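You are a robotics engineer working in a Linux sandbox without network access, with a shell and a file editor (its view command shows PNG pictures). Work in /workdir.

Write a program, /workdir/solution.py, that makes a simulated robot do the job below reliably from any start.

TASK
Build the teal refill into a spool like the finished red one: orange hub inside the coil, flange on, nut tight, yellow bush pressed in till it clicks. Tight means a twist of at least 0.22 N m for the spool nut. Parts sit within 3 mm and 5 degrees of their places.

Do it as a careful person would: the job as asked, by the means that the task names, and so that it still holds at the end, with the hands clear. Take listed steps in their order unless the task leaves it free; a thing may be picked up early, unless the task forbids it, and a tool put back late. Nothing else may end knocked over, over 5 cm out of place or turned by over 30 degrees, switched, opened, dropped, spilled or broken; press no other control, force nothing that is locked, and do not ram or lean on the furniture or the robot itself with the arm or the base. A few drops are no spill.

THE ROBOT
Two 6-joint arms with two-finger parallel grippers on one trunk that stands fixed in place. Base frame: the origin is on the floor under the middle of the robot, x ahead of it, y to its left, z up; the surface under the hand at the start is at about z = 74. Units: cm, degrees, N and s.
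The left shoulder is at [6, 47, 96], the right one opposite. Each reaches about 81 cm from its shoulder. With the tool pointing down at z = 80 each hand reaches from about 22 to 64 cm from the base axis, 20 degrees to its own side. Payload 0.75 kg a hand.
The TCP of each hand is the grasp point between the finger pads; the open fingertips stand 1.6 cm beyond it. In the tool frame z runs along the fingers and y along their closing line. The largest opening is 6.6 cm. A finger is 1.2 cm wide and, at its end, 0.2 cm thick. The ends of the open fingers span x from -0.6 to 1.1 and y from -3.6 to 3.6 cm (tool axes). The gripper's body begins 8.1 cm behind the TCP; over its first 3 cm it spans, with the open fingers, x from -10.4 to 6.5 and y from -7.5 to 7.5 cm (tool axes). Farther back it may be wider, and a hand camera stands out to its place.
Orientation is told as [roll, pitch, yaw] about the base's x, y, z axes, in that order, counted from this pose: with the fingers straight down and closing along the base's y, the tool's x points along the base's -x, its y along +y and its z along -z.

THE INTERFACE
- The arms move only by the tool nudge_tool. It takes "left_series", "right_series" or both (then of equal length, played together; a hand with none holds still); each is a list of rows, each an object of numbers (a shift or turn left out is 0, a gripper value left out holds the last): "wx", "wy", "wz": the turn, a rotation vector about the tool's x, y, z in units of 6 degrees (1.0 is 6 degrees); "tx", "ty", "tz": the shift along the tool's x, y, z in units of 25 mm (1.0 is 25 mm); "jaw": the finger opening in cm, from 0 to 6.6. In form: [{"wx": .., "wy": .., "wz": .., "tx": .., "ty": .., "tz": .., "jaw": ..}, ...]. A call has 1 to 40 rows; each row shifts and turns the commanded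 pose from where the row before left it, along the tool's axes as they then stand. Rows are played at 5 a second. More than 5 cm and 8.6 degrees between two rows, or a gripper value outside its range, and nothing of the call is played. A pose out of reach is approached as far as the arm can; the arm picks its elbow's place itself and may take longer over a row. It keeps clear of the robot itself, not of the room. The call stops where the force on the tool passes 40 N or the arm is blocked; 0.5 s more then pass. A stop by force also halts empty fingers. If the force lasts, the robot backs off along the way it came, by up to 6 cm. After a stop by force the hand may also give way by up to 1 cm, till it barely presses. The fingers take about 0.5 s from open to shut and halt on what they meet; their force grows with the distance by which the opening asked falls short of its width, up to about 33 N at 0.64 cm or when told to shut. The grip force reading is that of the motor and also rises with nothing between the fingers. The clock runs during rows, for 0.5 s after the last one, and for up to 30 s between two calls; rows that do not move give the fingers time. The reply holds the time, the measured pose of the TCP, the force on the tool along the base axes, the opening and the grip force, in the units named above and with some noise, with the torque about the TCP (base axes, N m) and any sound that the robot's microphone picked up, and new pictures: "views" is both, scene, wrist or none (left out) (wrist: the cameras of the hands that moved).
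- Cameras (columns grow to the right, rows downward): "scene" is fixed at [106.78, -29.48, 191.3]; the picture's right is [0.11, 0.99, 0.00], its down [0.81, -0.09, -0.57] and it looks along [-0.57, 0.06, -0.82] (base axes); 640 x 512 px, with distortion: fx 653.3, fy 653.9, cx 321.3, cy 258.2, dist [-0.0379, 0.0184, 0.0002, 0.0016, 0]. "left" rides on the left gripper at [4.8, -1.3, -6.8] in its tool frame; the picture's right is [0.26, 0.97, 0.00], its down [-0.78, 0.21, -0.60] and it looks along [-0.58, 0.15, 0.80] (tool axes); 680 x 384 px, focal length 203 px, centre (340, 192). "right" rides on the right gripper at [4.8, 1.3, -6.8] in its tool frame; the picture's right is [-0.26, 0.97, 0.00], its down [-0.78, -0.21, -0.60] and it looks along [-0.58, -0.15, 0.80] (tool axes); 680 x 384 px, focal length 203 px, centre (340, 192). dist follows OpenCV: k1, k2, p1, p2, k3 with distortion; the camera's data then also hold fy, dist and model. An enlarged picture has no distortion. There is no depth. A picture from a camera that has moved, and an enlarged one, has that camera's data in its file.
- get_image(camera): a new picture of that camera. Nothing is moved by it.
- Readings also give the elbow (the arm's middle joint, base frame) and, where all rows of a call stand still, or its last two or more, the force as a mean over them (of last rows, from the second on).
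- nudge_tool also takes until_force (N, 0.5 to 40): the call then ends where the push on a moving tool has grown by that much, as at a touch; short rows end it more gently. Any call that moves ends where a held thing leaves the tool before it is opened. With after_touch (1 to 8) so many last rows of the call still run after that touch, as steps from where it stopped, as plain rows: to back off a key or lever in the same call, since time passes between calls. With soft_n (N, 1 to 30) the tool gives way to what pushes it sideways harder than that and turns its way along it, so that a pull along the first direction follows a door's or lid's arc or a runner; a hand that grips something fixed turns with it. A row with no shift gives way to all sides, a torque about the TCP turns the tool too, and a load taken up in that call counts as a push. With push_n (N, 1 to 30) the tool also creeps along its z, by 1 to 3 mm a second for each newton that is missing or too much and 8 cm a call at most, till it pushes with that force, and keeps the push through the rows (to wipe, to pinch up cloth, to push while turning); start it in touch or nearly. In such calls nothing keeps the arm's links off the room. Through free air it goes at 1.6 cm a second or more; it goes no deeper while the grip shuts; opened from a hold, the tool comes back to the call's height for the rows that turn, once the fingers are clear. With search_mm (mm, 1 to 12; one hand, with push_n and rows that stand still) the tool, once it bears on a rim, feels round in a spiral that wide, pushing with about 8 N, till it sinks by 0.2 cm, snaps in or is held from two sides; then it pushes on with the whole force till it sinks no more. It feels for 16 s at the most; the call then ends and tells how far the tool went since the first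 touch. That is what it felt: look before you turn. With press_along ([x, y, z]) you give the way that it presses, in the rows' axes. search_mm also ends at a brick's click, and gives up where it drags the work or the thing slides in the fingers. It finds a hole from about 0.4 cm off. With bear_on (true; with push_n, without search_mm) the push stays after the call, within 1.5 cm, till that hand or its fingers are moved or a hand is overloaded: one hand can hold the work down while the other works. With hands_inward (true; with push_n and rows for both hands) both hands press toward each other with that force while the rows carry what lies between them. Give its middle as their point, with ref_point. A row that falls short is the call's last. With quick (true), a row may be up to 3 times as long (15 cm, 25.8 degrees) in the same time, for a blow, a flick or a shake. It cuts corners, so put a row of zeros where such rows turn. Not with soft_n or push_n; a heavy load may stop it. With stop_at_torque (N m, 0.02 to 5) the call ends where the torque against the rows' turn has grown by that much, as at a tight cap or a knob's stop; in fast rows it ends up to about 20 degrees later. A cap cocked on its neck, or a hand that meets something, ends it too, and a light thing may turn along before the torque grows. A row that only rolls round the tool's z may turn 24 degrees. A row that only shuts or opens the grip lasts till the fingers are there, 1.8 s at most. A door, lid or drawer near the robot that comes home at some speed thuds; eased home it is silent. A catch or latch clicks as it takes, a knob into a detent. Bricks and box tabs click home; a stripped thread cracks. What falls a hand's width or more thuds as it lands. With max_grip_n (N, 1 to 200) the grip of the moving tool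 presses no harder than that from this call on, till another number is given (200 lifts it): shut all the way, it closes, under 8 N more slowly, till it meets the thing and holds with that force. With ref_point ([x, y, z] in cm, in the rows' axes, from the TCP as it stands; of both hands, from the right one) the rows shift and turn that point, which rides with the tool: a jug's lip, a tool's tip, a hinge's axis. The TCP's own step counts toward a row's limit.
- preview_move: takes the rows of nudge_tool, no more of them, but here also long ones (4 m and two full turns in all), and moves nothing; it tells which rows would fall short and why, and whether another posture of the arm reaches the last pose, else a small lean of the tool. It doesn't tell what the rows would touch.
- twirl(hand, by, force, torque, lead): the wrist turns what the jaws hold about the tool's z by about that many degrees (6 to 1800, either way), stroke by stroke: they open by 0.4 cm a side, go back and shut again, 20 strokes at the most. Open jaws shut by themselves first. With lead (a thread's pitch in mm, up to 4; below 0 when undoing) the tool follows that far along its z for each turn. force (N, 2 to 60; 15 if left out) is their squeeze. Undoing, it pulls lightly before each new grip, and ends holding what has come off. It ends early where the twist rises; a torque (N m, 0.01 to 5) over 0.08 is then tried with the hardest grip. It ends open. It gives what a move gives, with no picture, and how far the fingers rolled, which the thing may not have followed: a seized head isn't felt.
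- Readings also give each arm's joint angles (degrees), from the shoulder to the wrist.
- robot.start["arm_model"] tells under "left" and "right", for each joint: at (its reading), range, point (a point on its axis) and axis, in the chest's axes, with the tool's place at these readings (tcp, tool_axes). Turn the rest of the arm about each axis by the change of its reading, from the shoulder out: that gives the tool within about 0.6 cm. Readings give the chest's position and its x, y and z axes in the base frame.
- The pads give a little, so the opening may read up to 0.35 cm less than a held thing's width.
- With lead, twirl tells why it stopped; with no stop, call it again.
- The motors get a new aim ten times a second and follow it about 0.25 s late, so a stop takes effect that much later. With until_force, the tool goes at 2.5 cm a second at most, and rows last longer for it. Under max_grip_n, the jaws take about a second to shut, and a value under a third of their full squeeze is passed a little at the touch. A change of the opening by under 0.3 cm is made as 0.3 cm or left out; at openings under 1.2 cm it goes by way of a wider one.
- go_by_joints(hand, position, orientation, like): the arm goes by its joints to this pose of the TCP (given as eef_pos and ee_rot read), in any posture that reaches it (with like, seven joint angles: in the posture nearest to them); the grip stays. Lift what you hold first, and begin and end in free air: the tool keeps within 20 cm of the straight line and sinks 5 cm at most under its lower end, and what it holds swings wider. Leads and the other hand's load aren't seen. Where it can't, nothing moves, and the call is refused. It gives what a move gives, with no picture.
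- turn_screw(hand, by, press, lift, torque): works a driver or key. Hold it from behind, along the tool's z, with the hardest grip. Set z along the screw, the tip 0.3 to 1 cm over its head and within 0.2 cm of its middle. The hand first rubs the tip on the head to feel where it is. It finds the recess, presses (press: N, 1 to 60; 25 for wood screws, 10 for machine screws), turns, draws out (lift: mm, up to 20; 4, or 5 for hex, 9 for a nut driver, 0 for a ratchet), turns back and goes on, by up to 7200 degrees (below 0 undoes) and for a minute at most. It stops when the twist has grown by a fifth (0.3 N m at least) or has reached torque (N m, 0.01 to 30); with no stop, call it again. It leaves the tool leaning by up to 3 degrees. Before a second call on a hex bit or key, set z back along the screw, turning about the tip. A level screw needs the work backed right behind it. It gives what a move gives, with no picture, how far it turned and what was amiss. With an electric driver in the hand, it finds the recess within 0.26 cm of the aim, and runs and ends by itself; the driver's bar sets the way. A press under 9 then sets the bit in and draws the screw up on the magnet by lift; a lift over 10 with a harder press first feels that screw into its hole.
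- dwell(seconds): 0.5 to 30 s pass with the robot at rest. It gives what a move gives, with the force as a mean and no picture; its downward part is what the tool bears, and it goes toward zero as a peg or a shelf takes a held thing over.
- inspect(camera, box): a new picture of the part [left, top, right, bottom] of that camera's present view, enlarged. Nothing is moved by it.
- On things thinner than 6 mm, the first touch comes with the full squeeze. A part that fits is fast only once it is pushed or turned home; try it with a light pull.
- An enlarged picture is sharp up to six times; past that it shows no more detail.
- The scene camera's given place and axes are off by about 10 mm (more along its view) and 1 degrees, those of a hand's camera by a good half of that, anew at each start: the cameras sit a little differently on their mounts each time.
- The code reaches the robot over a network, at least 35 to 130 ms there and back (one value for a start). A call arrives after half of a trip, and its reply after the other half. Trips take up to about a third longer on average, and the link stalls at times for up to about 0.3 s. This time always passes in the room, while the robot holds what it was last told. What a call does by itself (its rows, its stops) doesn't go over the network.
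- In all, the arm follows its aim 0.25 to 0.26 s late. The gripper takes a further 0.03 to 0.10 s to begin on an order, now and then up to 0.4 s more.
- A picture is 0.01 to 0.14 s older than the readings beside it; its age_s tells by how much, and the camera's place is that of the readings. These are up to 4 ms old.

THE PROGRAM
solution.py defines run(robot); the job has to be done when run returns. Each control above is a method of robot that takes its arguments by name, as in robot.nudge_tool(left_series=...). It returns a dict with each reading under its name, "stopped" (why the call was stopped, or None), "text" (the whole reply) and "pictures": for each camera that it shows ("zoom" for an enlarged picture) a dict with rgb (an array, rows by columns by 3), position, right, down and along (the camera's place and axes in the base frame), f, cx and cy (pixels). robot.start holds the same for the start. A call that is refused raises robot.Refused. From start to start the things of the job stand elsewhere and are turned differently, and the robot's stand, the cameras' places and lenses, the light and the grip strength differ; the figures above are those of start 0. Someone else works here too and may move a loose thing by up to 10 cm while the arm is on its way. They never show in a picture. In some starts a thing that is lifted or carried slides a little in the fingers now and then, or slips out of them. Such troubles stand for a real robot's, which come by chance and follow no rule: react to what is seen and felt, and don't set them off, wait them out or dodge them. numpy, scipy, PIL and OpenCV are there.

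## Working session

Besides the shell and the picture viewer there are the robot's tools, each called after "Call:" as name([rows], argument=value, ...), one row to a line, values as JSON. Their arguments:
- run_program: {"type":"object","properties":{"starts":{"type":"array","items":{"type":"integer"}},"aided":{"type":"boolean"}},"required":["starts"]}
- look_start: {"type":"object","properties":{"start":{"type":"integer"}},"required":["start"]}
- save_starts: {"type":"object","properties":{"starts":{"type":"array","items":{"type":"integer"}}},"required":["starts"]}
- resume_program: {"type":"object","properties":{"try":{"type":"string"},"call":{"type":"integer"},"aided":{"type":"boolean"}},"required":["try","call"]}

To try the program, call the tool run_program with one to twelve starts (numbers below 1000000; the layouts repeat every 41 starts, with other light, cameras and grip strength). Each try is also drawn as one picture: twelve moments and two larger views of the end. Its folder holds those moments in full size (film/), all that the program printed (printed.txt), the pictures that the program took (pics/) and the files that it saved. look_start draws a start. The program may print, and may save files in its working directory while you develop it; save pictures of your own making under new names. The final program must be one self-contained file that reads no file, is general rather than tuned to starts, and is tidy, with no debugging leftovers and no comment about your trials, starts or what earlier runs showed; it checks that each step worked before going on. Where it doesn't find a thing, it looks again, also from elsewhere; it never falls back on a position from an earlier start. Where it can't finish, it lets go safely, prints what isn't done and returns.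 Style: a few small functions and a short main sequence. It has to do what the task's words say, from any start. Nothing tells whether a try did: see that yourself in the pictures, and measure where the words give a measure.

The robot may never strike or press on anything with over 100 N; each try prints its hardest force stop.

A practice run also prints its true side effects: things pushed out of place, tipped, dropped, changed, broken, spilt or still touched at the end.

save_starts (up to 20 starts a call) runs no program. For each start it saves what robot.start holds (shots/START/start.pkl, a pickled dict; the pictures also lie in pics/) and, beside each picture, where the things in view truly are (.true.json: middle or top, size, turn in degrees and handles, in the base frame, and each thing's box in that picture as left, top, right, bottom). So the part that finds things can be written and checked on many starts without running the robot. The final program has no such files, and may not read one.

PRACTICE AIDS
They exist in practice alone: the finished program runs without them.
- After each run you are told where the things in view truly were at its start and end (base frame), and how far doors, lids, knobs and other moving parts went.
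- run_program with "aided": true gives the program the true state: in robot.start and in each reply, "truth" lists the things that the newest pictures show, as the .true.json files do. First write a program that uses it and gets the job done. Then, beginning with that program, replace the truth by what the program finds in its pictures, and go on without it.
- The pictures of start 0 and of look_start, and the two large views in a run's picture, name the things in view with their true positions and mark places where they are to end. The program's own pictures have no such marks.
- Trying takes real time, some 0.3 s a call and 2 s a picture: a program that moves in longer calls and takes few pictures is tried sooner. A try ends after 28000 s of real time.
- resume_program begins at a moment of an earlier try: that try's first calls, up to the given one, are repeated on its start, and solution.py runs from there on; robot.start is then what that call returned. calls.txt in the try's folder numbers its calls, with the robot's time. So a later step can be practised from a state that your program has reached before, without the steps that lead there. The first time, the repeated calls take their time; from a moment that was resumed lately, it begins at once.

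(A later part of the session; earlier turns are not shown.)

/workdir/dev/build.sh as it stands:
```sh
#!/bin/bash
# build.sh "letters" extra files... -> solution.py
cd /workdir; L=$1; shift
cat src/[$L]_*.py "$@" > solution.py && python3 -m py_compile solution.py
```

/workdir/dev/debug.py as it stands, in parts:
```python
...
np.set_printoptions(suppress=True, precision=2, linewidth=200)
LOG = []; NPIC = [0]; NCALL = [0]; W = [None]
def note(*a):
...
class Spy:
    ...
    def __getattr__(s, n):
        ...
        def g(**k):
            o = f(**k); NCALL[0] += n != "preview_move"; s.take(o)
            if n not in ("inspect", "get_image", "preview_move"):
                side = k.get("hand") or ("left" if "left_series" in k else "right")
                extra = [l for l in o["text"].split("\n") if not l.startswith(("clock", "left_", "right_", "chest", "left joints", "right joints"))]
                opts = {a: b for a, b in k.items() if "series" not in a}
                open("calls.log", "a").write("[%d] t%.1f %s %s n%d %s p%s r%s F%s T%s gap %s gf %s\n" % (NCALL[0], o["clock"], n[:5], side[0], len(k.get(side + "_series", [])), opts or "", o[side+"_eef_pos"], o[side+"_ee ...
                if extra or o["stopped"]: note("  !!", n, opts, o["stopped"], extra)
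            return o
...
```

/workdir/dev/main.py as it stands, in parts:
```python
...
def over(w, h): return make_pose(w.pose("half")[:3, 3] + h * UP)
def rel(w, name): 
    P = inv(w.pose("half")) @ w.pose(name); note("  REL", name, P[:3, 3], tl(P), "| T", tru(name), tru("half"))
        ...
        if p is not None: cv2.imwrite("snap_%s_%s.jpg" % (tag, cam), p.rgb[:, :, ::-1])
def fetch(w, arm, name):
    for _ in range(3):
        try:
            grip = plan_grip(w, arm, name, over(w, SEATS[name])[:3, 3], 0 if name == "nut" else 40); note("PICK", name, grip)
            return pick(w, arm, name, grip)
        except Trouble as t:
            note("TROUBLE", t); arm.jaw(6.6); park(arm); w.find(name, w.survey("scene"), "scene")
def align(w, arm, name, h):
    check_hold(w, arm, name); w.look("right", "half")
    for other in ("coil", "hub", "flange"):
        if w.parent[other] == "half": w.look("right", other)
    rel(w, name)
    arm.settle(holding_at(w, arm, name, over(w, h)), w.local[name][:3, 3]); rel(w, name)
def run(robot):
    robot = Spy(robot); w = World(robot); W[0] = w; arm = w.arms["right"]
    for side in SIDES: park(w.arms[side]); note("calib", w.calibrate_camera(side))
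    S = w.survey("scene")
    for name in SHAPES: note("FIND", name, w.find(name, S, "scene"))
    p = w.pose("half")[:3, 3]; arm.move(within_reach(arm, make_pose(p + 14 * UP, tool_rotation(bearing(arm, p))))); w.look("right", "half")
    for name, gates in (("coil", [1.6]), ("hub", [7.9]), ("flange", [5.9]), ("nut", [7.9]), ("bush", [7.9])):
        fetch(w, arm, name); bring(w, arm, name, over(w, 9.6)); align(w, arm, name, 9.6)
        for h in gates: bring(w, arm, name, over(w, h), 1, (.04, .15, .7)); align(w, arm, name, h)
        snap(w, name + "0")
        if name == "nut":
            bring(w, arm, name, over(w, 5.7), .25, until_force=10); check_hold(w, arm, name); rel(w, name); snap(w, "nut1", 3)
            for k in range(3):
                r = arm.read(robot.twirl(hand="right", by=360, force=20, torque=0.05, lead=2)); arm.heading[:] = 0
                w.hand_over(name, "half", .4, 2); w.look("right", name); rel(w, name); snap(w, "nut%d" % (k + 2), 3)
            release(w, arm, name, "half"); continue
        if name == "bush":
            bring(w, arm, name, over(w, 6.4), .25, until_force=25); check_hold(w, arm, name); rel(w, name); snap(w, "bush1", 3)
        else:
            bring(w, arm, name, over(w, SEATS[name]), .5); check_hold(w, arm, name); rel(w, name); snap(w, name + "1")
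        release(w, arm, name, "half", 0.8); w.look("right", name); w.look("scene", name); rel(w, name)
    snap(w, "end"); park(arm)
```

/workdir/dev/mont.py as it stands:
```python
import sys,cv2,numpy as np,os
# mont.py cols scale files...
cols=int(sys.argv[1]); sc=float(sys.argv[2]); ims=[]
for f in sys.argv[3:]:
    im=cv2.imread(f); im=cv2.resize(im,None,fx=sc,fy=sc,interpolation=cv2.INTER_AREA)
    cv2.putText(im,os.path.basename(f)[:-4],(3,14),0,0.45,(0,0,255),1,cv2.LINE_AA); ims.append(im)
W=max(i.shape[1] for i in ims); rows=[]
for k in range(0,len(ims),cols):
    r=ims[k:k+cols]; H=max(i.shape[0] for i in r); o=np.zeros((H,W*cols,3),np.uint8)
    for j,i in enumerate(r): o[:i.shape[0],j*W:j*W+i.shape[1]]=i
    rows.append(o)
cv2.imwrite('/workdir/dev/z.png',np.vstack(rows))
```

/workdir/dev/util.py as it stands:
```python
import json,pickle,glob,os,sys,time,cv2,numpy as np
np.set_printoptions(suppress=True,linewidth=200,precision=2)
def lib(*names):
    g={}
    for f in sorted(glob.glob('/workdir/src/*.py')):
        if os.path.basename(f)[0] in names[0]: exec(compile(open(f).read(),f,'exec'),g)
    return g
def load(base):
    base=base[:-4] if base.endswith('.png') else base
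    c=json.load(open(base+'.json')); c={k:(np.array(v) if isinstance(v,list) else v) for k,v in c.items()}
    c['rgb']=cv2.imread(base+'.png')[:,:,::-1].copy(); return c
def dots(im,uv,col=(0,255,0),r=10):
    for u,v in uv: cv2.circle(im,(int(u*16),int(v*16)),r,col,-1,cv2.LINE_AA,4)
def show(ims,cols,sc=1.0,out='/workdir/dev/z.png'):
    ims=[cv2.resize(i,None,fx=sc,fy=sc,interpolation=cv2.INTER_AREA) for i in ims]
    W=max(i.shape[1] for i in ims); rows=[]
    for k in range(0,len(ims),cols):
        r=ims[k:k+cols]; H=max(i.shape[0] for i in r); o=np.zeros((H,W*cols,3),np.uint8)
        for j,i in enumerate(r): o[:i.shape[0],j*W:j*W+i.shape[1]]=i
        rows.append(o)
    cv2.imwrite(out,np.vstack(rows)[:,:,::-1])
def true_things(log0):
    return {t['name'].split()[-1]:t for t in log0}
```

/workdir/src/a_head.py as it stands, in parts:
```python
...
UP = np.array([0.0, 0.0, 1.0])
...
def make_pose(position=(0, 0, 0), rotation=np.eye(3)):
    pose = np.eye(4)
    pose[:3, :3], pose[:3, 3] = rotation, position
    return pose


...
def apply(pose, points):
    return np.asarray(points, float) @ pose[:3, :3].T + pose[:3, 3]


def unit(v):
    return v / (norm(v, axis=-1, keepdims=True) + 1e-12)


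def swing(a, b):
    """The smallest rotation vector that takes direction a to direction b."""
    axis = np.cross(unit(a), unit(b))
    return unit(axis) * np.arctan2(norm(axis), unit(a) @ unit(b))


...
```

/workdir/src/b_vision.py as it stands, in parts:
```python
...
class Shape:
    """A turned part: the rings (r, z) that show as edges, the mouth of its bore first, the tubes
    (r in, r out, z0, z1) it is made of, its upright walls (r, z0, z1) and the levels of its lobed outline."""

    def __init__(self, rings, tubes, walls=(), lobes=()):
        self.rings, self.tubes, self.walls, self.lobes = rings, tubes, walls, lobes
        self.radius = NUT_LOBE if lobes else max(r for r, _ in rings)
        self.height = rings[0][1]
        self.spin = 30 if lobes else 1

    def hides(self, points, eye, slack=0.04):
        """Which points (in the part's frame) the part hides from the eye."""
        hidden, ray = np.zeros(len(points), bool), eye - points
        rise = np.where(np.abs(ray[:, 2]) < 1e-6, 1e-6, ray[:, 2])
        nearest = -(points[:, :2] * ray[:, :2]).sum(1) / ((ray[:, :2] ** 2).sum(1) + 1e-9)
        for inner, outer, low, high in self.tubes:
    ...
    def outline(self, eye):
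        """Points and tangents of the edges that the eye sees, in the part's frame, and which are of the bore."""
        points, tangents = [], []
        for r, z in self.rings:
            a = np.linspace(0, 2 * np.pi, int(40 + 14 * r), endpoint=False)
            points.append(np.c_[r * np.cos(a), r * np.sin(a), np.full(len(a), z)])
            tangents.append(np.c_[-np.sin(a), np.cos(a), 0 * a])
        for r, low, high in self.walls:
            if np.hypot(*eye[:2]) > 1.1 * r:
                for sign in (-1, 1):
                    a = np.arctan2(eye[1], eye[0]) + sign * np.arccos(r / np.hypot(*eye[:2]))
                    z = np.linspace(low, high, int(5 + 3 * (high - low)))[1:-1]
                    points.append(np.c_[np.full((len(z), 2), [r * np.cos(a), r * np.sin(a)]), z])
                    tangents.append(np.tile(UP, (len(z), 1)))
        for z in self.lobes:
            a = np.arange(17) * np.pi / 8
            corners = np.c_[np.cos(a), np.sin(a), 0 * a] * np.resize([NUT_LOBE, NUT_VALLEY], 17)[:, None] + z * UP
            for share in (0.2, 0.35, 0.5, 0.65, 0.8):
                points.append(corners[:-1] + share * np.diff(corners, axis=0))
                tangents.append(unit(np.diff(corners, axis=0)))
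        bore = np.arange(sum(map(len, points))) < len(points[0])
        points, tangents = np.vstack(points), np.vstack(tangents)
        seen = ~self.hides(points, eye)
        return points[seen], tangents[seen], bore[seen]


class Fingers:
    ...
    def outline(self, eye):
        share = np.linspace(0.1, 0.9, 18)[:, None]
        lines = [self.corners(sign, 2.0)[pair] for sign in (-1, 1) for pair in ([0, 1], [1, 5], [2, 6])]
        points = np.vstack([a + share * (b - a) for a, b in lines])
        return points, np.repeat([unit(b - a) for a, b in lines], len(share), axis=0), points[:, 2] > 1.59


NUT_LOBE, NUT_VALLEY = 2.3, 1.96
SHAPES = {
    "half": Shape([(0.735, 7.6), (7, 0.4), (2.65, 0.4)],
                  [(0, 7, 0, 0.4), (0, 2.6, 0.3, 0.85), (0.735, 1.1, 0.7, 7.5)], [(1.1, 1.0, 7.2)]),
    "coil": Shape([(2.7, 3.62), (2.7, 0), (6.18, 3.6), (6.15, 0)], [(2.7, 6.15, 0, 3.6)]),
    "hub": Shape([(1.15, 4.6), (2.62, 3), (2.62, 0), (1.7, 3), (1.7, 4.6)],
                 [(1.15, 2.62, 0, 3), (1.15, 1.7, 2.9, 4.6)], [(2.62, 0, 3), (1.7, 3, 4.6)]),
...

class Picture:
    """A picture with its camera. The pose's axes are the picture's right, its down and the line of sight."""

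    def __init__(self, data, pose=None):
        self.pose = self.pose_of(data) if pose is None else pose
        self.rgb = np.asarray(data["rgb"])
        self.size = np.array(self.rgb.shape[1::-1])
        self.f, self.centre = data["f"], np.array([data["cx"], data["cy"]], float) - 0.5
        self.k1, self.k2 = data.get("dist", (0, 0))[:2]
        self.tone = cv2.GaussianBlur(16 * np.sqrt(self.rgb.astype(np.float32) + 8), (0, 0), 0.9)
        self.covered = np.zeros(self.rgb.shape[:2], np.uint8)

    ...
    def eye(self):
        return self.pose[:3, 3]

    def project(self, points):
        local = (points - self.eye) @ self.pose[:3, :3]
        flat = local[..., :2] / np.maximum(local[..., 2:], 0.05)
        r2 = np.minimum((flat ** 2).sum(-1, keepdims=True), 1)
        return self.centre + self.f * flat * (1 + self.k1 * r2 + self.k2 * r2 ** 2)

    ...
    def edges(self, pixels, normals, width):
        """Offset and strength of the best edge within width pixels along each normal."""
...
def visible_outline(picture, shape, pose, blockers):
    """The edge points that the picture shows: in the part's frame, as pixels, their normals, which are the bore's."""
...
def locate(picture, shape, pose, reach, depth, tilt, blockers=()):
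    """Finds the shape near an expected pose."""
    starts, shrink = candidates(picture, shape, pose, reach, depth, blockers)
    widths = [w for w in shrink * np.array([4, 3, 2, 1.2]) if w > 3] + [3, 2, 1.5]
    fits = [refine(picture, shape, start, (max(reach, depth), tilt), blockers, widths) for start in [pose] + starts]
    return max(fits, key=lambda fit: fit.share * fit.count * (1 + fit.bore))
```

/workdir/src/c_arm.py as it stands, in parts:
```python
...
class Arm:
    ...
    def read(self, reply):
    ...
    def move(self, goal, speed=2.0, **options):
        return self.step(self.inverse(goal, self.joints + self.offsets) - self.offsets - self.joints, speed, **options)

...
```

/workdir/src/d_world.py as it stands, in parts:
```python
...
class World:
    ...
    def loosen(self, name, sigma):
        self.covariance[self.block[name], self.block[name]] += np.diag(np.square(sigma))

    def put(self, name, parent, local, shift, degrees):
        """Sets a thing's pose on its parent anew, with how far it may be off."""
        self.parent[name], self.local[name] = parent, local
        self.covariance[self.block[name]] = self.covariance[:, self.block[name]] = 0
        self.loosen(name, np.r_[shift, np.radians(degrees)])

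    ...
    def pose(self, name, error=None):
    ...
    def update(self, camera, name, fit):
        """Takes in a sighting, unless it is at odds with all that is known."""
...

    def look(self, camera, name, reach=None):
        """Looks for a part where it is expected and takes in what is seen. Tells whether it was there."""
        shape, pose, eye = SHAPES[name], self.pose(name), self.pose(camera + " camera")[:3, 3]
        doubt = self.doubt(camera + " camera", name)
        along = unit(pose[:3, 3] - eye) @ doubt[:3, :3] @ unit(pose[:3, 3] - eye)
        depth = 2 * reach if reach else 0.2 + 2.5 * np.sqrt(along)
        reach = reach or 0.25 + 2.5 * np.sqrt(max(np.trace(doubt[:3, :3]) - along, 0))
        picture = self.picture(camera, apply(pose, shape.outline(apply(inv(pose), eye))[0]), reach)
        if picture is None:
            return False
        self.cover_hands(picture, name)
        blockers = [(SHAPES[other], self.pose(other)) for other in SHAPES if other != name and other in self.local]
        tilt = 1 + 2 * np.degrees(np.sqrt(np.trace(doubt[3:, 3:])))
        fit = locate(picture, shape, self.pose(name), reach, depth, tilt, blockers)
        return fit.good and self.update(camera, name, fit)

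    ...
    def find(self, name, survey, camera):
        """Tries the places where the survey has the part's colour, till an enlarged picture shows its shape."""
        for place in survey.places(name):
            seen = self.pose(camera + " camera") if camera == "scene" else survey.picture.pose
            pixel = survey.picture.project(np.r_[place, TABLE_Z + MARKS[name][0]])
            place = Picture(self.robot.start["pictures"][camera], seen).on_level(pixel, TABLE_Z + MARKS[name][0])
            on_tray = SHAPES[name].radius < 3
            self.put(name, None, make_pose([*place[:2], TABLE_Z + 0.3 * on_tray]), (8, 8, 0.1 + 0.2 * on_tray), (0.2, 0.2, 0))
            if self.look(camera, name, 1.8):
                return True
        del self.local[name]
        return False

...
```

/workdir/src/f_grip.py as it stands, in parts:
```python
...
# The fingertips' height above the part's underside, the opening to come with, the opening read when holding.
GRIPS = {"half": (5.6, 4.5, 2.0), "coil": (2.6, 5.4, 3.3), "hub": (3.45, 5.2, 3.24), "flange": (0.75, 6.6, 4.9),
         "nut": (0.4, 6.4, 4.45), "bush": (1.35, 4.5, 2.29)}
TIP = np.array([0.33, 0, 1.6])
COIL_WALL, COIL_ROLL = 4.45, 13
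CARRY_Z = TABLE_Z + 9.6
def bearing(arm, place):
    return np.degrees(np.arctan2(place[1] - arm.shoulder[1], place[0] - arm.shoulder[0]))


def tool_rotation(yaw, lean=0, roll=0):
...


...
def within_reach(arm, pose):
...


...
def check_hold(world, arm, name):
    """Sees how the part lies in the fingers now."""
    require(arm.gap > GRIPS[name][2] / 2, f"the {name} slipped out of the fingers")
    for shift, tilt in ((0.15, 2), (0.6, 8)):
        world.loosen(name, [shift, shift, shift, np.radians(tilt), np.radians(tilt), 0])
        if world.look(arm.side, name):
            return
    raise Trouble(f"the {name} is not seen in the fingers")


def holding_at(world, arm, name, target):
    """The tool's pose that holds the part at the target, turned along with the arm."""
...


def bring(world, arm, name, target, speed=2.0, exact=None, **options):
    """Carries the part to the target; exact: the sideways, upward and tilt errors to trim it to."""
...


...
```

```bash
cd /workdir && cut -c1-210 runs/009_start44/log.txt | head -70
```

```text
[2]    fit001 wrist other sh0.98 n106 b1.00 reach1.6 d[ 0.22 -0.18  0.18] tilt[138.54 113.11]
[2] calib True
[4]    fit002 wrist other sh0.99 n107 b1.00 reach1.6 d[-0.01 -0.07 -0.71] tilt[121.51 132.3 ]
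[4] calib True
[6]    fit003 scene half sh0.55 n146 b0.00 reach1.8 d[-0.5  -0.92 -0.68] tilt[-0.13 -0.39]
[6] FIND half True
[7]    fit004 scene coil sh0.61 n173 b0.71 reach1.8 d[ 0.01 -0.21  0.11] tilt[-0.47  0.36]
[7] FIND coil True
[8]    fit005 scene hub sh0.91 n267 b1.00 reach1.8 d[0.34 0.44 0.35] tilt[ 0.27 -0.45]
[8] FIND hub True
[9]    fit006 scene flange sh0.96 n108 b1.00 reach1.8 d[-0.22 -0.49 -0.36] tilt[-0.08  0.05]
[9] FIND flange True
[10]    fit007 scene nut sh0.87 n160 b1.00 reach1.8 d[-1.18 -1.08 -0.29] tilt[0.09 0.2 ]
[10] FIND nut True
[11]    fit008 scene bush sh0.97 n142 b1.00 reach1.8 d[-0.1  -0.11  0.21] tilt[-0.03 -0.01]
[11] FIND bush True
[13]    fit009 wrist half sh0.28 n67 b0.18 reach8.4 d[-0.74  1.8   3.45] tilt[9.23 0.03]
[13] PICK coil (np.float64(0.0), np.int64(0), -1)
[16]    fit010 wrist coil sh0.81 n228 b1.00 reach7.6 d[-0.71  0.29 -0.23] tilt[1.87 1.16]
[18]    fit011 wrist coil sh0.67 n168 b1.00 reach0.5 d[-0.03  0.03  0.1 ] tilt[-0.01  0.07]
[18]    settle 0: [-0.09 -0.08 -0.11] -> [-0.09 -0.08 -0.11] [ 0.1  0.1 -0.4]
[19]    settle 0: [ 0.07 -0.02  0.09] -> [ 0.07 -0.02  0.09] [-0.1 -0.2 -0. ]
[20]    fit012 wrist coil sh0.72 n157 b0.88 reach0.4 d[0.03 0.03 0.04] tilt[-0.01  0.07]
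[22]    fit013 wrist coil sh0.68 n131 b0.69 reach1.0 d[-0.13  0.05 -0.02] tilt[-0.32  0.04]
[24]    fit014 wrist coil sh0.66 n127 b0.26 reach0.8 d[-0.01 -0.   -0.02] tilt[-1.33  0.86]
[27]    fit015 wrist coil sh0.45 n87 b0.46 reach0.8 d[-0.23 -0.76  0.26] tilt[ 1.81 -0.52]
[28]    fit016 wrist half sh0.00 n0 b0.00 reach2.7 d[0. 0. 0.] tilt[ 0.02 -0.04]
[28]   REL coil [-0.24  0.06  9.81] [ 1.82 -0.5 ] | T TRUE [38.8, -61.6, 85.8] foot 83.4 tilt 5 yaw -20.0 TRUE [37.0, -37.8, 77.8] foot 74.0 tilt 0 yaw 178.0
[31]    settle 3: [ 0.25 -0.06 -0.21] -> [-0.01 -0.01 -0.06] [ 0.1  0.  -0.5]
[31]   REL coil [0.02 0.02 9.66] [-0.09  0.02] | T TRUE [39.1, -61.6, 85.7] foot 83.0 tilt 7 yaw -19.0 TRUE [37.0, -37.8, 77.8] foot 74.0 tilt 0 yaw 178.0
[39]    settle 7: [-0.64  0.22 -0.43] -> [0.14 0.07 0.14] [ 0.4 -0.4 -1.6]
[40]    fit017 wrist coil sh0.47 n82 b0.31 reach0.8 d[-0.23  0.48 -0.05] tilt[-1.49  1.3 ]
[41]    fit018 wrist half sh0.23 n15 b0.64 reach2.5 d[ 0.79  1.78 -2.81] tilt[ 0.38 -0.35]
[41]   REL coil [-0.31  0.46  1.37] [-1.5   1.32] | T TRUE [38.8, -61.6, 77.5] foot 74.6 tilt 8 yaw -19.0 TRUE [37.0, -37.8, 77.8] foot 74.0 tilt 0 yaw 178.0
[42]    settle 1: [ 0.31 -0.46  0.23] -> [-0.02  0.02 -0.03] [ 0.5  0.1 -0.4]
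[42]   REL coil [ 0.02 -0.02  1.63] [-0.51 -0.11] | T TRUE [39.2, -62.1, 77.8] foot 75.2 tilt 7 yaw -19.0 TRUE [37.0, -37.8, 77.8] foot 74.0 tilt 0 yaw 178.0
[46]    fit019 wrist coil sh0.49 n82 b0.24 reach0.8 d[-0.15  0.06  0.05] tilt[-1.46  2.52]
[46]   REL coil [-0.    0.1   0.76] [-1.45  2.52] | T TRUE [39.2, -62.0, 77.0] foot 74.1 tilt 8 yaw -20.0 TRUE [37.0, -37.8, 77.8] foot 74.0 tilt 0 yaw 178.0
[52]    fit020 wrist coil sh0.84 n152 b0.90 reach2.8 d[-0.09  0.24 -0.56] tilt[1.11 1.19]
[53]    fit021 scene coil sh0.64 n119 b0.26 reach0.8 d[ 0.39 -0.43 -0.28] tilt[-0.09  0.05]
[53]   REL coil [ 0.51 -0.12  0.49] [-0.    0.18] | T TRUE [39.0, -62.1, 76.2] foot 74.4 tilt 0 yaw -21.0 TRUE [37.0, -37.8, 77.8] foot 74.0 tilt 0 yaw 178.0
[53] PICK hub (np.float64(0.0), np.int64(4), 0)
[56]    fit022 wrist hub sh0.94 n274 b1.00 reach1.5 d[0.58 0.1  0.26] tilt[-0.23 -0.21]
[58]    fit023 wrist hub sh0.88 n254 b1.00 reach0.4 d[-0.04  0.03  0.05] tilt[ 0.14 -0.13]
[58]    settle 0: [-0.07 -0.09 -0.01] -> [-0.07 -0.09 -0.01] [-0.  -0.2 -0.1]
[59]    settle 0: [-0.01 -0.07 -0.09] -> [-0.01 -0.07 -0.09] [-0.1 -0.1  0.2]
[60]    fit024 wrist hub sh0.91 n248 b1.00 reach0.4 d[-0.01  0.02  0.01] tilt[ 0.07 -0.09]
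[62]    fit025 wrist hub sh0.91 n211 b1.00 reach1.0 d[-0.04 -0.01 -0.03] tilt[ 0.14 -0.06]
[64]    fit026 wrist hub sh0.92 n213 b0.91 reach0.8 d[-0.    0.01  0.  ] tilt[-0.65  0.39]
[67]    fit027 wrist hub sh0.93 n215 b0.98 reach0.8 d[-0.01 -0.    0.  ] tilt[ 1.81 -0.75]
[68]    fit028 wrist half sh0.00 n0 b0.00 reach1.6 d[ 0.16 -0.13  0.06] tilt[-0.35  0.01]
[69]    fit029 wrist coil sh0.89 n91 b1.00 reach1.6 d[-0.18  0.08 -0.13] tilt[0.83 0.94]
[69]   REL hub [-0.11  0.84  9.65] [ 1.5  -1.11] | T TRUE [38.4, -61.2, 85.8] foot 83.3 tilt 2 yaw -163.0 TRUE [37.0, -37.8, 77.8] foot 74.0 tilt 0 yaw 178.0
[76]    settle 7: [ 0.12 -0.83 -0.05] -> [-0.08  0.08 -0.06] [0.5 0.3 0.4]
[76]   REL hub [ 0.08 -0.07  9.66] [-0.56 -0.3 ] | T TRUE [38.6, -62.0, 85.8] foot 83.4 tilt 0 yaw -165.0 TRUE [37.0, -37.8, 77.8] foot 74.0 tilt 0 yaw 178.0
[78]    settle 1: [-0.01 -0.08 -0.01] -> [-0.01 -0.04  0.03] [-0.  -0.1  0.2]
[79]    fit030 wrist hub sh0.89 n206 b0.93 reach0.8 d[-0. -0. -0.] tilt[0.02 0.02]
[80]    fit031 wrist half sh1.00 n37 b0.00 reach0.6 d[ 0.3  -0.16  0.16] tilt[-0.03 -0.12]
[81]    fit032 wrist coil sh0.93 n100 b1.00 reach0.4 d[-0.25  0.16 -0.07] tilt[-0.07  0.6 ]
[81]   REL hub [-0.06  0.07  7.84] [0.56 0.6 ] | T TRUE [38.6, -61.9, 84.0] foot 81.6 tilt 0 yaw -165.0 TRUE [37.0, -37.8, 77.8] foot 74.0 tilt 0 yaw 178.0
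[88]    settle 7: [ 0.06 -0.06  0.06] -> [ 0.02 -0.1  -0.03] [-0.   0.3  0.2]
[88]   REL hub [-0.02  0.11  7.93] [-0.01 -0.32] | T TRUE [38.6, -61.8, 84.1] foot 81.7 tilt 1 yaw -165.0 TRUE [37.0, -37.8, 77.8] foot 74.0 tilt 0 yaw 178.0
[91]   !! nudge_tool {} stopped in row 16 (right hand): the force on the tool passed its limit at 40 N (the readings are from after the stop); the commanded pose is now the measured one ['stops so far: 1, the h
[92]    fit033 wrist hub sh0.24 n51 b0.20 reach0.8 d[-0.41  0.16  0.48] tilt[-1.92 -2.29]
[93]    fit034 wrist hub sh0.37 n87 b0.10 reach2.4 d[-1.52  0.98  1.33] tilt[-1.44 -2.09]
```

```bash
cd /workdir/runs/009_start44 && python3 ../../dev/mont.py 3 0.8 fit011.jpg fit012.jpg fit013.jpg fit014.jpg fit015.jpg fit017.jpg fit016.jpg fit029.jpg fit031.jpg; sed -n 12,40p calls.log | cut -c1-200
```

```text
[29] t37.4 nudge r n3  p[40.73, -57.14, 86.68] r[-10.1, -0.3, -26.3] F[-8.7, 1.2, 0.5] T[0.26, 0.1, -0.11] gap 3.54 gf 33.6
[30] t38.6 nudge r n3  p[40.84, -57.17, 87.19] r[-10.3, -1.2, -26.6] F[-0.1, -0.3, -11.5] T[0.2, -0.35, 0.0] gap 3.54 gf 32.7
[31] t39.8 nudge r n3  p[40.96, -57.14, 87.46] r[-10.2, -1.6, -26.5] F[4.2, -1.0, -9.2] T[0.23, -0.03, -0.09] gap 3.54 gf 32.8
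[32] t42.5 nudge r n10  p[41.53, -57.44, 79.91] r[-10.3, -2.4, -26.9] F[0.7, 0.7, 3.4] T[0.2, 0.21, -0.13] gap 3.54 gf 32.8
[33] t43.7 nudge r n3  p[41.21, -57.34, 79.59] r[-10.4, -2.3, -25.9] F[9.5, -0.9, 3.8] T[0.03, 0.33, -0.08] gap 3.54 gf 32.8
[34] t45.0 nudge r n3  p[40.56, -57.0, 79.33] r[-10.1, -1.2, -27.5] F[-2.5, 1.5, 0.9] T[0.03, -0.34, 0.16] gap 3.54 gf 32.5
[35] t46.2 nudge r n3  p[40.59, -57.28, 79.33] r[-10.8, -1.2, -25.2] F[-4.3, -0.1, 2.2] T[0.23, 0.13, -0.18] gap 3.54 gf 33.3
[36] t47.4 nudge r n3  p[40.82, -57.05, 79.33] r[-11.0, -1.8, -25.5] F[-3.6, 0.4, 1.9] T[0.17, 0.15, -0.14] gap 3.54 gf 33.4
[37] t48.7 nudge r n3  p[40.85, -57.11, 79.3] r[-10.5, -1.8, -25.0] F[-1.7, 1.2, 1.0] T[0.01, 0.22, -0.03] gap 3.54 gf 32.8
[38] t50.0 nudge r n3  p[40.86, -57.25, 79.31] r[-10.8, -2.0, -25.7] F[-1.9, 0.3, -0.4] T[0.14, -0.39, 0.02] gap 3.54 gf 33.2
[39] t51.2 nudge r n3  p[40.68, -57.22, 79.28] r[-10.9, -1.4, -25.3] F[-4.9, 2.3, 0.8] T[0.07, -0.26, 0.08] gap 3.54 gf 32.8
[42] t53.0 nudge r n3  p[40.99, -57.72, 79.68] r[-9.3, -2.4, -25.5] F[9.1, -1.1, -10.4] T[0.02, 0.12, 0.02] gap 3.54 gf 33.4
[45] t55.0 nudge r n5  p[41.09, -57.74, 78.85] r[-8.8, -2.3, -25.5] F[-5.0, 2.4, 8.5] T[0.04, 0.18, 0.01] gap 3.54 gf 33.0
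[49] t57.1 nudge r n3  p[41.11, -57.82, 78.7] r[-8.7, -2.3, -25.5] F[-2.6, 0.8, 4.3] T[-0.05, 0.27, -0.05] gap 4.35 gf 0.1
[50] t58.7 nudge r n5  p[41.19, -57.83, 81.2] r[-8.6, -2.7, -25.5] F[-0.1, 0.4, -8.3] T[-0.15, -0.28, 0.11] gap 4.35 gf 0.1
[51] t60.4 nudge r n5  p[41.11, -57.81, 86.71] r[-8.3, -2.5, -25.5] F[0.1, -0.6, -8.7] T[-0.11, -0.25, 0.1] gap 4.35 gf 0.0
[54] t62.5 nudge r n3  p[41.13, -57.82, 86.82] r[-8.4, -2.4, -25.1] F[-1.4, 0.4, -7.0] T[-0.12, -0.25, 0.07] gap 5.25 gf 0.0
[55] t68.2 nudge r n25  p[42.3, -3.14, 87.12] r[1.7, -3.0, 48.2] F[-15.0, -18.3, -0.6] T[-0.17, 0.01, 0.0] gap 5.25 gf 0.0
[57] t70.2 nudge r n5  p[42.64, -2.48, 82.87] r[2.8, -3.6, 46.5] F[-0.8, -0.8, 4.5] T[-0.29, 0.08, -0.01] gap 5.25 gf 0.1
[59] t72.3 nudge r n6  p[42.62, -2.49, 79.97] r[2.7, -3.8, 46.0] F[2.4, 3.1, 4.7] T[-0.15, 0.24, 0.02] gap 5.25 gf 0.1
[61] t74.1 nudge r n3  p[42.6, -2.5, 79.84] r[2.7, -3.9, 45.9] F[-6.6, -8.3, 3.9] T[0.35, -0.24, -0.05] gap 3.22 gf 32.8
[63] t76.1 nudge r n5  p[42.47, -2.77, 82.13] r[2.5, -2.9, 46.2] F[-0.8, 0.8, -8.2] T[0.19, -0.24, -0.02] gap 3.22 gf 33.2
[65] t78.2 nudge r n6  p[42.45, -2.74, 88.67] r[2.5, -3.2, 46.7] F[0.6, 0.4, -7.4] T[0.25, -0.17, -0.02] gap 3.22 gf 32.5
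[66] t85.3 nudge r n32  p[38.63, -61.28, 88.52] r[4.2, -3.7, -29.6] F[-10.0, 5.9, -2.1] T[-0.21, -0.2, 0.03] gap 3.22 gf 33.4
[70] t87.3 nudge r n3  p[38.94, -62.11, 87.99] r[2.8, -2.2, -30.6] F[-8.4, 4.1, 0.0] T[0.03, -0.13, -0.08] gap 3.22 gf 33.2
[71] t88.6 nudge r n3  p[38.96, -62.06, 88.45] r[2.4, -2.6, -30.2] F[0.9, 0.5, -8.7] T[-0.03, -0.28, -0.06] gap 3.22 gf 33.3
[72] t89.9 nudge r n3  p[38.99, -61.95, 88.62] r[2.4, -2.6, -30.2] F[1.0, -1.0, -8.4] T[-0.06, -0.34, -0.07] gap 3.22 gf 32.9
[73] t91.1 nudge r n3  p[38.92, -61.99, 88.53] r[2.1, -3.6, -30.7] F[12.0, -6.7, -2.7] T[0.19, 0.21, -0.01] gap 3.22 gf 32.7
[74] t92.3 nudge r n3  p[38.79, -61.92, 88.51] r[2.1, -3.3, -30.7] F[5.4, -3.6, -3.6] T[-0.17, -0.22, 0.03] gap 3.22 gf 32.9
```

View /workdir/dev/z.png

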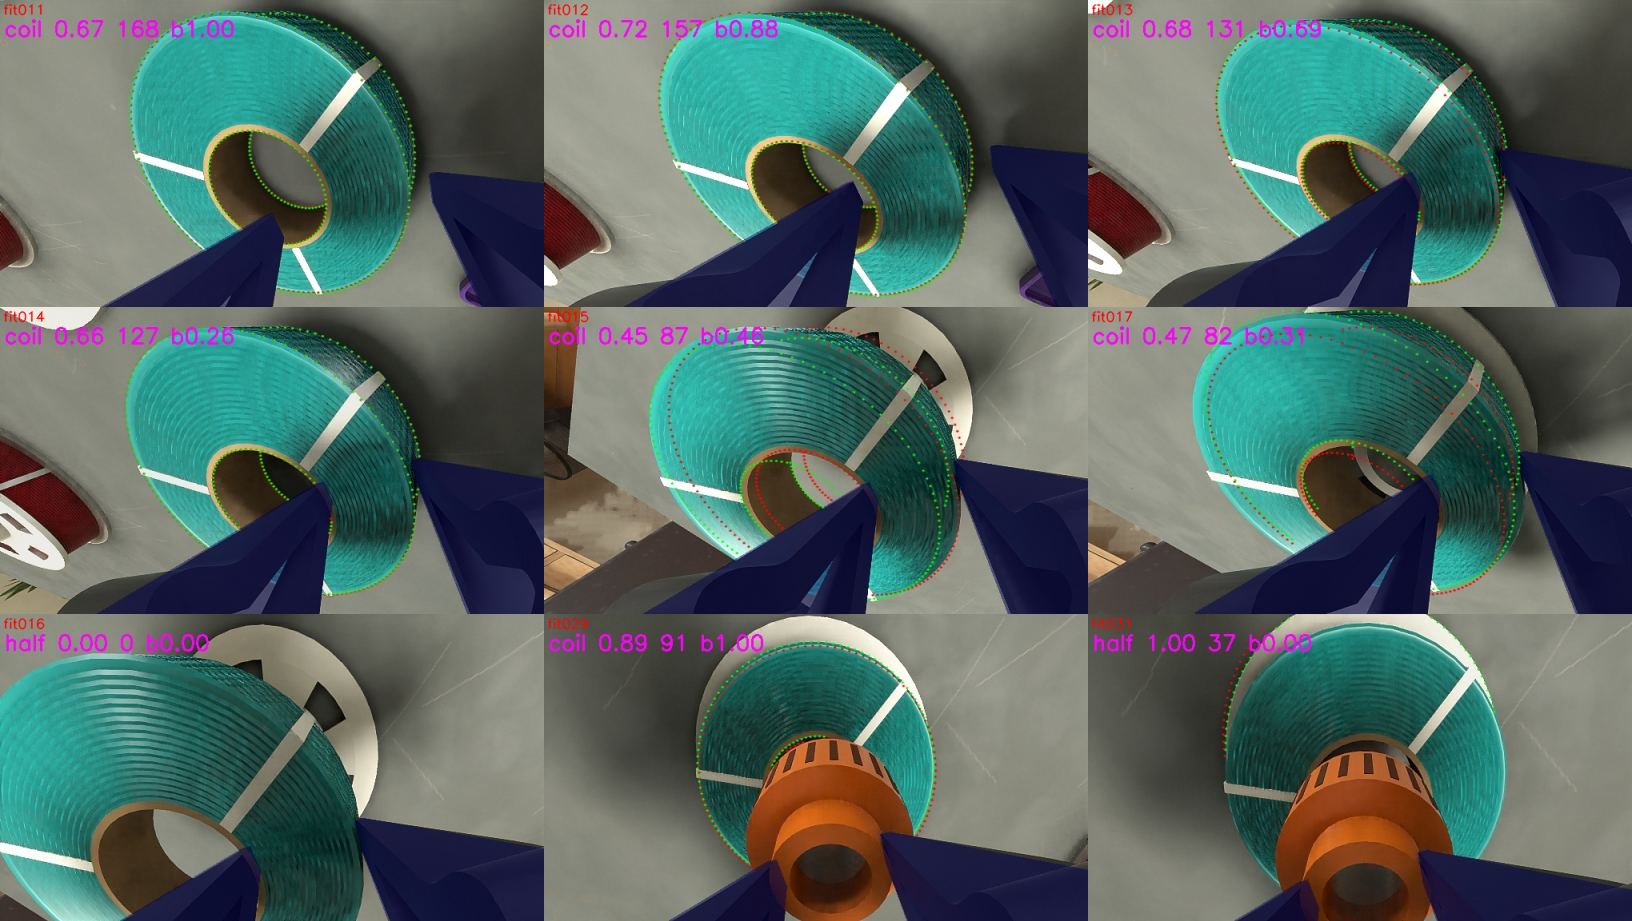

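```bash
cd /workdir
sed -n '66p;70,72p' runs/009_start44/calls.txt | cut -c1-400; cat dev/t_fric.py | head -45; ls runs/009_start44/pics | head -50 | tr '\n' ' '
```

```text
66 85.3 s nudge_tool
70 87.3 s nudge_tool
71 88.6 s nudge_tool
72 89.9 s nudge_tool
from util import *
globals().update(lib('a'))
J=[0,1,3,4,5,6]
class K:
    def __init__(s,am):
        s.at=np.radians(am['at'])[J]; s.pt=np.array(am['point'])[J]+[0,0,96]; s.ax=unit(np.array(am['axis'])[J])
        s.home=make_pose(np.array(am['tcp'])+[0,0,96],Rotation.from_matrix(np.array(am['tool_axes']).T).as_matrix())
    def fk(s,q):
        T=np.eye(4); P=[];A=[]
        for i in range(6):
            P.append(apply(T,s.pt[i]));A.append(T[:3,:3]@s.ax[i])
            R=turn(s.ax[i]*(q[i]-s.at[i])); T=T@make_pose(s.pt[i]-R@s.pt[i],R)
        T=T@s.home; P=np.array(P);A=np.array(A)
        return T,np.vstack([np.cross(A,T[:3,3]-P).T,A.T])
    def ik(s,G,q):
        for _ in range(8):
            T,Jm=s.fk(q); q=q+np.linalg.solve(Jm,np.r_[G[:3,3]-T[:3,3],Rotation.from_matrix(G[:3,:3]@T[:3,:3].T).as_rotvec()])
        return q
def rp(o,s): return make_pose(o[s+'_eef_pos'],Rotation.from_euler('xyz',o[s+'_ee_rot'],degrees=True).as_matrix()@TOOL_DOWN)
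def series(run,side):
    s=int(run.split('start')[-1]); st=pickle.load(open(f'shots/{s}/start.pkl','rb')); k=K(st['arm_model'][side])
    C=k.home.copy(); out=[]; qp=k.at; qcp=k.at
    for t,o in pickle.load(open(run+'/log.pkl','rb')):
        if o['side']!=side: continue
        for r in o['rows']:
            C=C@make_pose([2.5*r.get(a,0) for a in('tx','ty','tz')],turn(np.radians([6*r.get(a,0) for a in('wx','wy','wz')])))
        q=k.ik(rp(o,side),np.radians(o[side+'_joint angles'])[J]); qc=k.ik(C,q)
        W=np.r_[np.array(o[side+'_ft_force'])/100,o[side+'_ft_torque']]
        out.append(np.r_[np.degrees(np.r_[qc-q,q-qp,qc-qcp]),k.fk(q)[1].T@W]); qp=q;qcp=qc
    return np.array(out)
if __name__=='__main__':
    ims=[]
    for run in sys.argv[1:]:
      for side in('right','left'):
        D=series(run,side)
        for j in range(6):
            im=np.full((250,300,3),255,np.uint8); cv2.line(im,(150,0),(150,250),(180,180,180)); 
            for y in(-1,-.5,0,.5,1): cv2.line(im,(0,int(125-80*y)),(300,int(125-80*y)),(180,180,180) if y else (0,0,0))
            for i,d in enumerate(D): dots(im,[(150+45*np.arcsinh(d[6+j]*3),125-80*d[j])],(int(255*i/len(D)),0,255-int(255*i/len(D))),32)
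            cv2.putText(im,'%s %s j%d'%(run[-7:],side,j),(2,12),0,.4,(0,0,0)); ims.append(im)
    show(ims,6)
000_left.json 000_left.png 000_right.json 000_right.png 000_scene.json 000_scene.png 002_zoom.json 002_zoom.png 005_zoom.json 005_zoom.png 006_scene.json 006_scene.png 007_zoom.json 007_zoom.png 008_zoom.json 008_zoom.png 009_zoom.json 009_zoom.png 010_zoom.json 010_zoom.png 011_zoom.json 011_zoom.png 012_zoom.json 012_zoom.png 015_zoom.json 015_zoom.png 019_zoom.json 019_zoom.png 021_zoom.json 021_zoom.png 023_zoom.json 023_zoom.png 026_zoom.json 026_zoom.png 028_zoom.json 028_zoom.png 032_zoom.json 032_zoom.png 033_zoom.json 033_zoom.png 047_zoom.json 047_zoom.png 048_zoom.json 048_zoom.png 050_zoom.json 050_zoom.png 051_zoom.json 051_zoom.png 054_zoom.json 054_zoom.png 
```

```bash
cd /workdir && python3 - <<'EOF'
p='src/b_vision.py'; s=open(p).read()
s=s.replace('''        self.tone = cv2.GaussianBlur(16 * np.sqrt(self.rgb.astype(np.float32) + 8), (0, 0), 0.9)
''','''        self.tone = cv2.GaussianBlur(without_windings(16 * np.sqrt(self.rgb.astype(np.float32) + 8)), (0, 0), 0.9)
''')
s=s.replace('''class Picture:
''','''def without_windings(tone):
    """Paints the coil in one colour, so that its windings are not taken for edges."""
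    red, green, blue = cv2.split(cv2.GaussianBlur(tone, (0, 0), 0.7))
    teal = np.clip(((np.minimum(green, blue) - red) / green - 0.06) / 0.09, 0, 1)[..., None]
    return tone + teal * (np.float32([110, 190, 185]) - tone)


class Picture:
''')
s=s.replace('''    """A turned part: the rings (r, z) that show as edges, the mouth of its bore first, the tubes
    (r in, r out, z0, z1) it is made of, its upright walls (r, z0, z1) and the levels of its lobed outline."""

    def __init__(self, rings, tubes, walls=(), lobes=()):
        self.rings, self.tubes, self.walls, self.lobes = rings, tubes, walls, lobes
        self.radius = NUT_LOBE if lobes else max(r for r, _ in rings)
''','''    """A turned part: the rings (r, z) that show as edges, the mouth of its bore first; the tubes
    (r in, r out, z0, z1) it is made of; its upright walls (r, z0, z1); the levels of its lobed outline;
    and the rims (r, z) that show only against what lies behind them."""

    def __init__(self, rings, tubes, walls=(), lobes=(), rims=()):
        self.rings, self.tubes, self.walls, self.lobes, self.rims = rings, tubes, walls, lobes, rims
        self.radius = NUT_LOBE if lobes else max(r for r, _ in rings)
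''')
s=s.replace('''        for r, z in self.rings:
            a = np.linspace(0, 2 * np.pi, int(40 + 14 * r), endpoint=False)
''','''        for r, z in [*self.rings, *self.rims]:
            a = np.linspace(0, 2 * np.pi, int(40 + 14 * r), endpoint=False)
            if (r, z) in self.rims:
                a = a[eye[0] * np.cos(a) + eye[1] * np.sin(a) < r]
''')
s=s.replace('''Shape([(2.7, 3.62), (2.7, 0), (6.18, 3.6), (6.15, 0)], [(2.7, 6.15, 0, 3.6)])''','''Shape([(2.7, 3.62), (2.95, 3.62), (2.7, 0), (6.18, 0.05)], [(2.7, 6.15, 0, 3.6)], [(6.2, 0, 3.6)], rims=[(6.18, 3.55)])''')
open(p,'w').write(s)
EOF
cat > dev/t_coil.py <<'EOF'
import sys; sys.path.insert(0,'/workdir/dev')
from util import *
g=lib('ab'); globals().update(g)
ims=[]; sh=SHAPES['coil']
for k,p0 in ((19,[44,-19.5,74]),(21,[44,-19.5,74]),(23,[44,-19.5,74]),(8,[44,-19.5,74]),(32,[38.8,-61.6,84]),(47,[38.8,-61.6,75.7])):
    P=Picture(load(f'runs/009_start44/pics/{k:03d}_zoom'))
    f=locate(P,sh,make_pose(p0),3.5,3,12); f=locate(P,sh,f.pose,.5,.5,10)
    pts,px,nm,b=visible_outline(P,sh,f.pose,()); off,st=P.edges(px,nm,4)
    out=(P.project(apply(f.pose,pts*[1.001,1.001,1]))-px); sc=(out*nm).sum(1)/(0.001*norm(pts[:,:2],axis=1))
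    print(k,round(f.share,2),f.count,np.degrees(swing(UP,f.pose[:3,2]))[:2],[ (r,z,np.round(np.percentile((off/sc)[m],[25,50,75]),3).tolist()) for r,z in [*sh.rings,*sh.rims] if (m:=(abs(norm(pts[:,:2],axis=1)-r)<1e-3)&(abs(pts[:,2]-z)<1e-3)&(st>3)).sum()>5])
    im=(P.tone**2/256).clip(0,255).astype(np.uint8); dots(im,px,(255,0,0),14); ims.append(im)
show(ims,3,0.8)
EOF
python3 dev/t_coil.py
```

```text
19 0.91 323 [2.06 1.09] [(2.7, 3.62, [-0.015, -0.009, -0.004]), (2.95, 3.62, [-0.003, 0.003, 0.008]), (2.7, 0, [0.015, 0.028, 0.035]), (6.18, 0.05, [-0.013, 0.002, 0.017]), (6.18, 3.55, [-0.078, -0.006, 0.007])]
21 0.87 304 [1.7  0.84] [(2.7, 3.62, [-0.002, -0.0, 0.002]), (2.95, 3.62, [-0.004, -0.002, 0.002]), (2.7, 0, [0.013, 0.017, 0.021]), (6.18, 0.05, [0.004, 0.014, 0.025]), (6.18, 3.55, [-0.009, -0.001, 0.006])]
23 0.75 257 [1.51 0.68] [(2.7, 3.62, [-0.004, 0.001, 0.003]), (2.95, 3.62, [-0.005, -0.002, -0.0]), (2.7, 0, [0.003, 0.009, 0.015]), (6.18, 0.05, [0.004, 0.016, 0.025]), (6.18, 3.55, [-0.008, 0.002, 0.011])]
8 0.86 286 [-0.26 -0.25] [(2.7, 3.62, [-0.01, -0.003, -0.0]), (2.95, 3.62, [-0.005, -0.001, 0.009]), (2.7, 0, [0.011, 0.015, 0.017]), (6.18, 0.05, [-0.054, -0.018, 0.008]), (6.18, 3.55, [-0.002, 0.002, 0.008])]
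32 0.66 232 [-3.4   0.28] [(2.7, 3.62, [-0.006, 0.001, 0.004]), (2.95, 3.62, [-0.009, -0.004, 0.009]), (2.7, 0, [0.004, 0.007, 0.012]), (6.18, 0.05, [0.004, 0.01, 0.031]), (6.18, 3.55, [-0.007, 0.001, 0.009])]
47 0.7 242 [-5.39  4.74] [(2.7, 3.62, [-0.009, -0.001, 0.003]), (2.95, 3.62, [-0.007, -0.003, 0.004]), (2.7, 0, [-0.006, -0.001, 0.014]), (6.18, 0.05, [0.001, 0.006, 0.014]), (6.18, 3.55, [-0.009, 0.003, 0.013])]
```

View /workdir/dev/z.png

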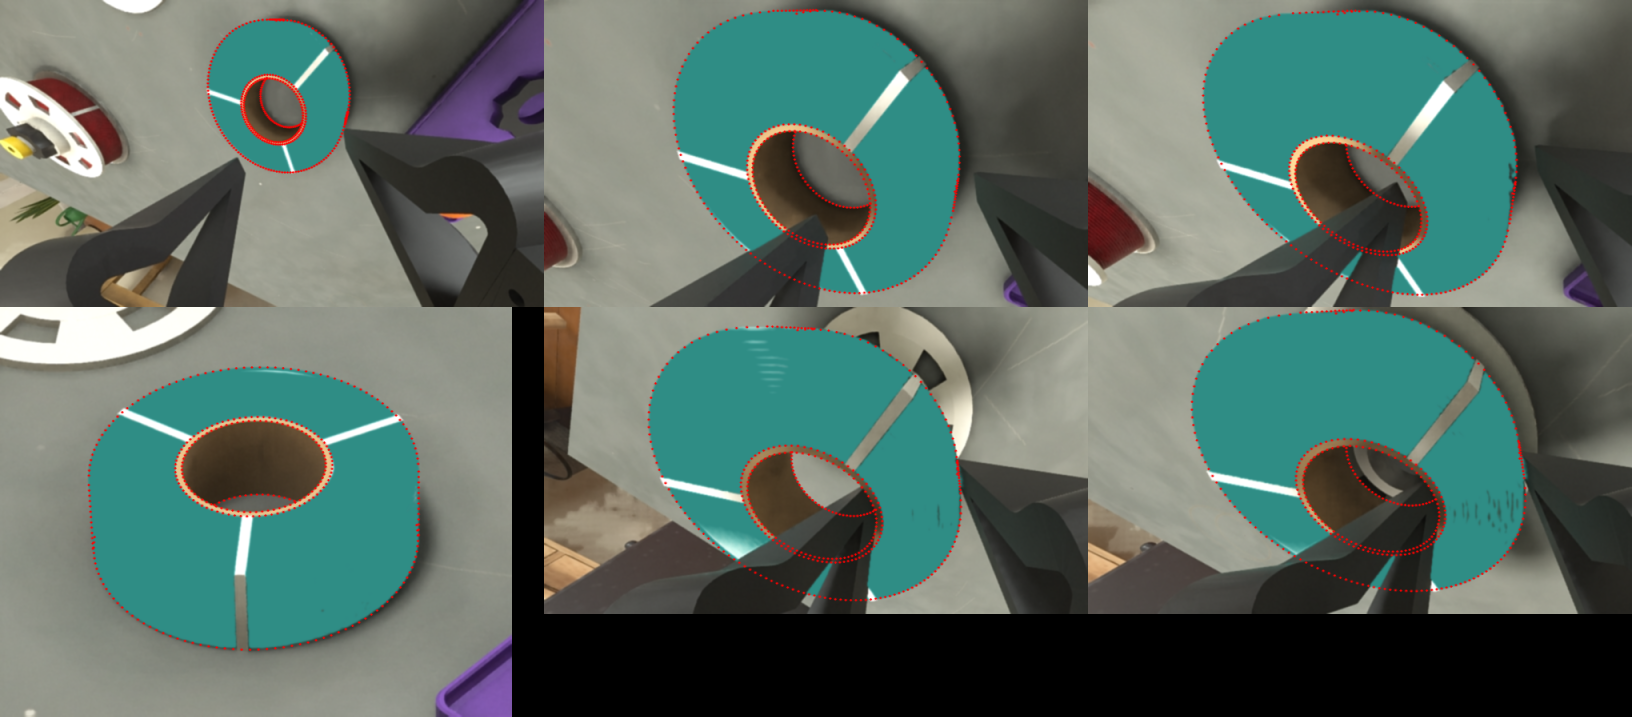

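```bash
cd /workdir && python3 - <<'EOF'
p='src/b_vision.py'; s=open(p).read()
s=s.replace("(2.95, 3.62), (2.7, 0), (6.18, 0.05)]","(2.95, 3.62), (2.7, -0.02), (6.19, 0.05)]")
open(p,'w').write(s)
p='src/d_world.py'; s=open(p).read()
s=s.replace("def look(self, camera, name, reach=None):","def look(self, camera, name, reach=None, bore=0.0):")
s=s.replace("return fit.good and self.update(camera, name, fit)","return fit.good and fit.bore >= bore and self.update(camera, name, fit)")
s=s.replace("if self.look(camera, name, 1.8):","if self.look(camera, name, 1.8, 0.45):")
s=s.replace('''    def put(self, name, parent''','''    def unsettle(self, name, point, shift, tilt):
        """The thing may have shifted on its parent, and tilted about a point (in its own frame)."""
        lever = np.eye(6)
        lever[:3, 3:] = np.cross(np.eye(3), point)
        self.covariance[self.block[name], self.block[name]] += (
            lever @ np.diag(np.r_[[shift] * 3, np.radians([tilt, tilt, 0])] ** 2) @ lever.T)

    def put(self, name, parent''')
open(p,'w').write(s)
p='src/f_grip.py'; s=open(p).read()
s=s.replace("COIL_WALL, COIL_ROLL = 4.45, 13","COIL_WALL, COIL_ROLL = 4.45, 5")
s=s.replace('"coil": (2.6, 5.4, 3.3)','"coil": (2.75, 5.2, 3.45)')
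s=s.replace('''    for shift, tilt in ((0.15, 2), (0.6, 8)):
        world.loosen(name, [shift, shift, shift, np.radians(tilt), np.radians(tilt), 0])
''','''    for shift, tilt in ((0.12, 2.5), (0.6, 8)):
        world.unsettle(name, apply(inv(world.local[name]), TIP), shift, tilt)
''')
open(p,'w').write(s)
p='dev/debug.py'; s=open(p).read()
s=s.replace('''                if extra or o["stopped"]''','''                pickle.dump((NCALL[0], n, side, k, {a: b for a, b in o.items() if a not in ("pictures", "truth")}), open("moves.pkl", "ab"))
                if extra or o["stopped"]''')
s=s.replace("LOG = [];","import pickle\nLOG = [];")
open(p,'w').write(s)
p='dev/main.py'; s=open(p).read()
s=s.replace('''    p = w.pose("half")[:3, 3]; arm.move(within_reach(arm, make_pose(p + 14 * UP, tool_rotation(bearing(arm, p))))); w.look("right", "half")
''','')
s=s.replace('''fetch(w, arm, name); bring(w, arm, name, over(w, 9.6)); align(w, arm, name, 9.6)''','''fetch(w, arm, name)
        g = holding_at(w, arm, name, over(w, 9.6)); sgn = -1 if w.local[name][1, 3] < 1 else 1
        bring(w, arm, name, make_pose(sgn * (SHAPES[name].radius + 2.7) * unit(g[:3, 1] * [1, 1, 0])) @ over(w, 9.6)); check_hold(w, arm, name)
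        for other in ("half", "coil", "hub", "flange"):
            if other == "half" or w.parent[other] == "half": w.look("right", other)
        bring(w, arm, name, over(w, 9.6), 1.5); align(w, arm, name, 9.6)''')
s=s.replace('''    for other in ("coil", "hub", "flange"):
        if w.parent[other] == "half": w.look("right", other)
    rel''','''    for other in ("coil", "hub", "flange"):
        if w.parent[other] == "half" and (other == "flange" or w.parent["flange"] != "half"): w.look("right", other)
    rel''')
open(p,'w').write(s)
EOF
python3 - <<'EOF'
import numpy as np
# lever check: displacement of the origin for a rotation w about point p is  p x w
p=np.array([1.,2,3]); w=np.array([.1,-.2,.05])
print(np.cross(np.eye(3),p)@w, np.cross(w,-p))
EOF
dev/build.sh abcdef dev/debug.py dev/main.py && echo ok
```

```text
[ 0.7   0.25 -0.4 ] [ 0.7   0.25 -0.4 ]
ok
```

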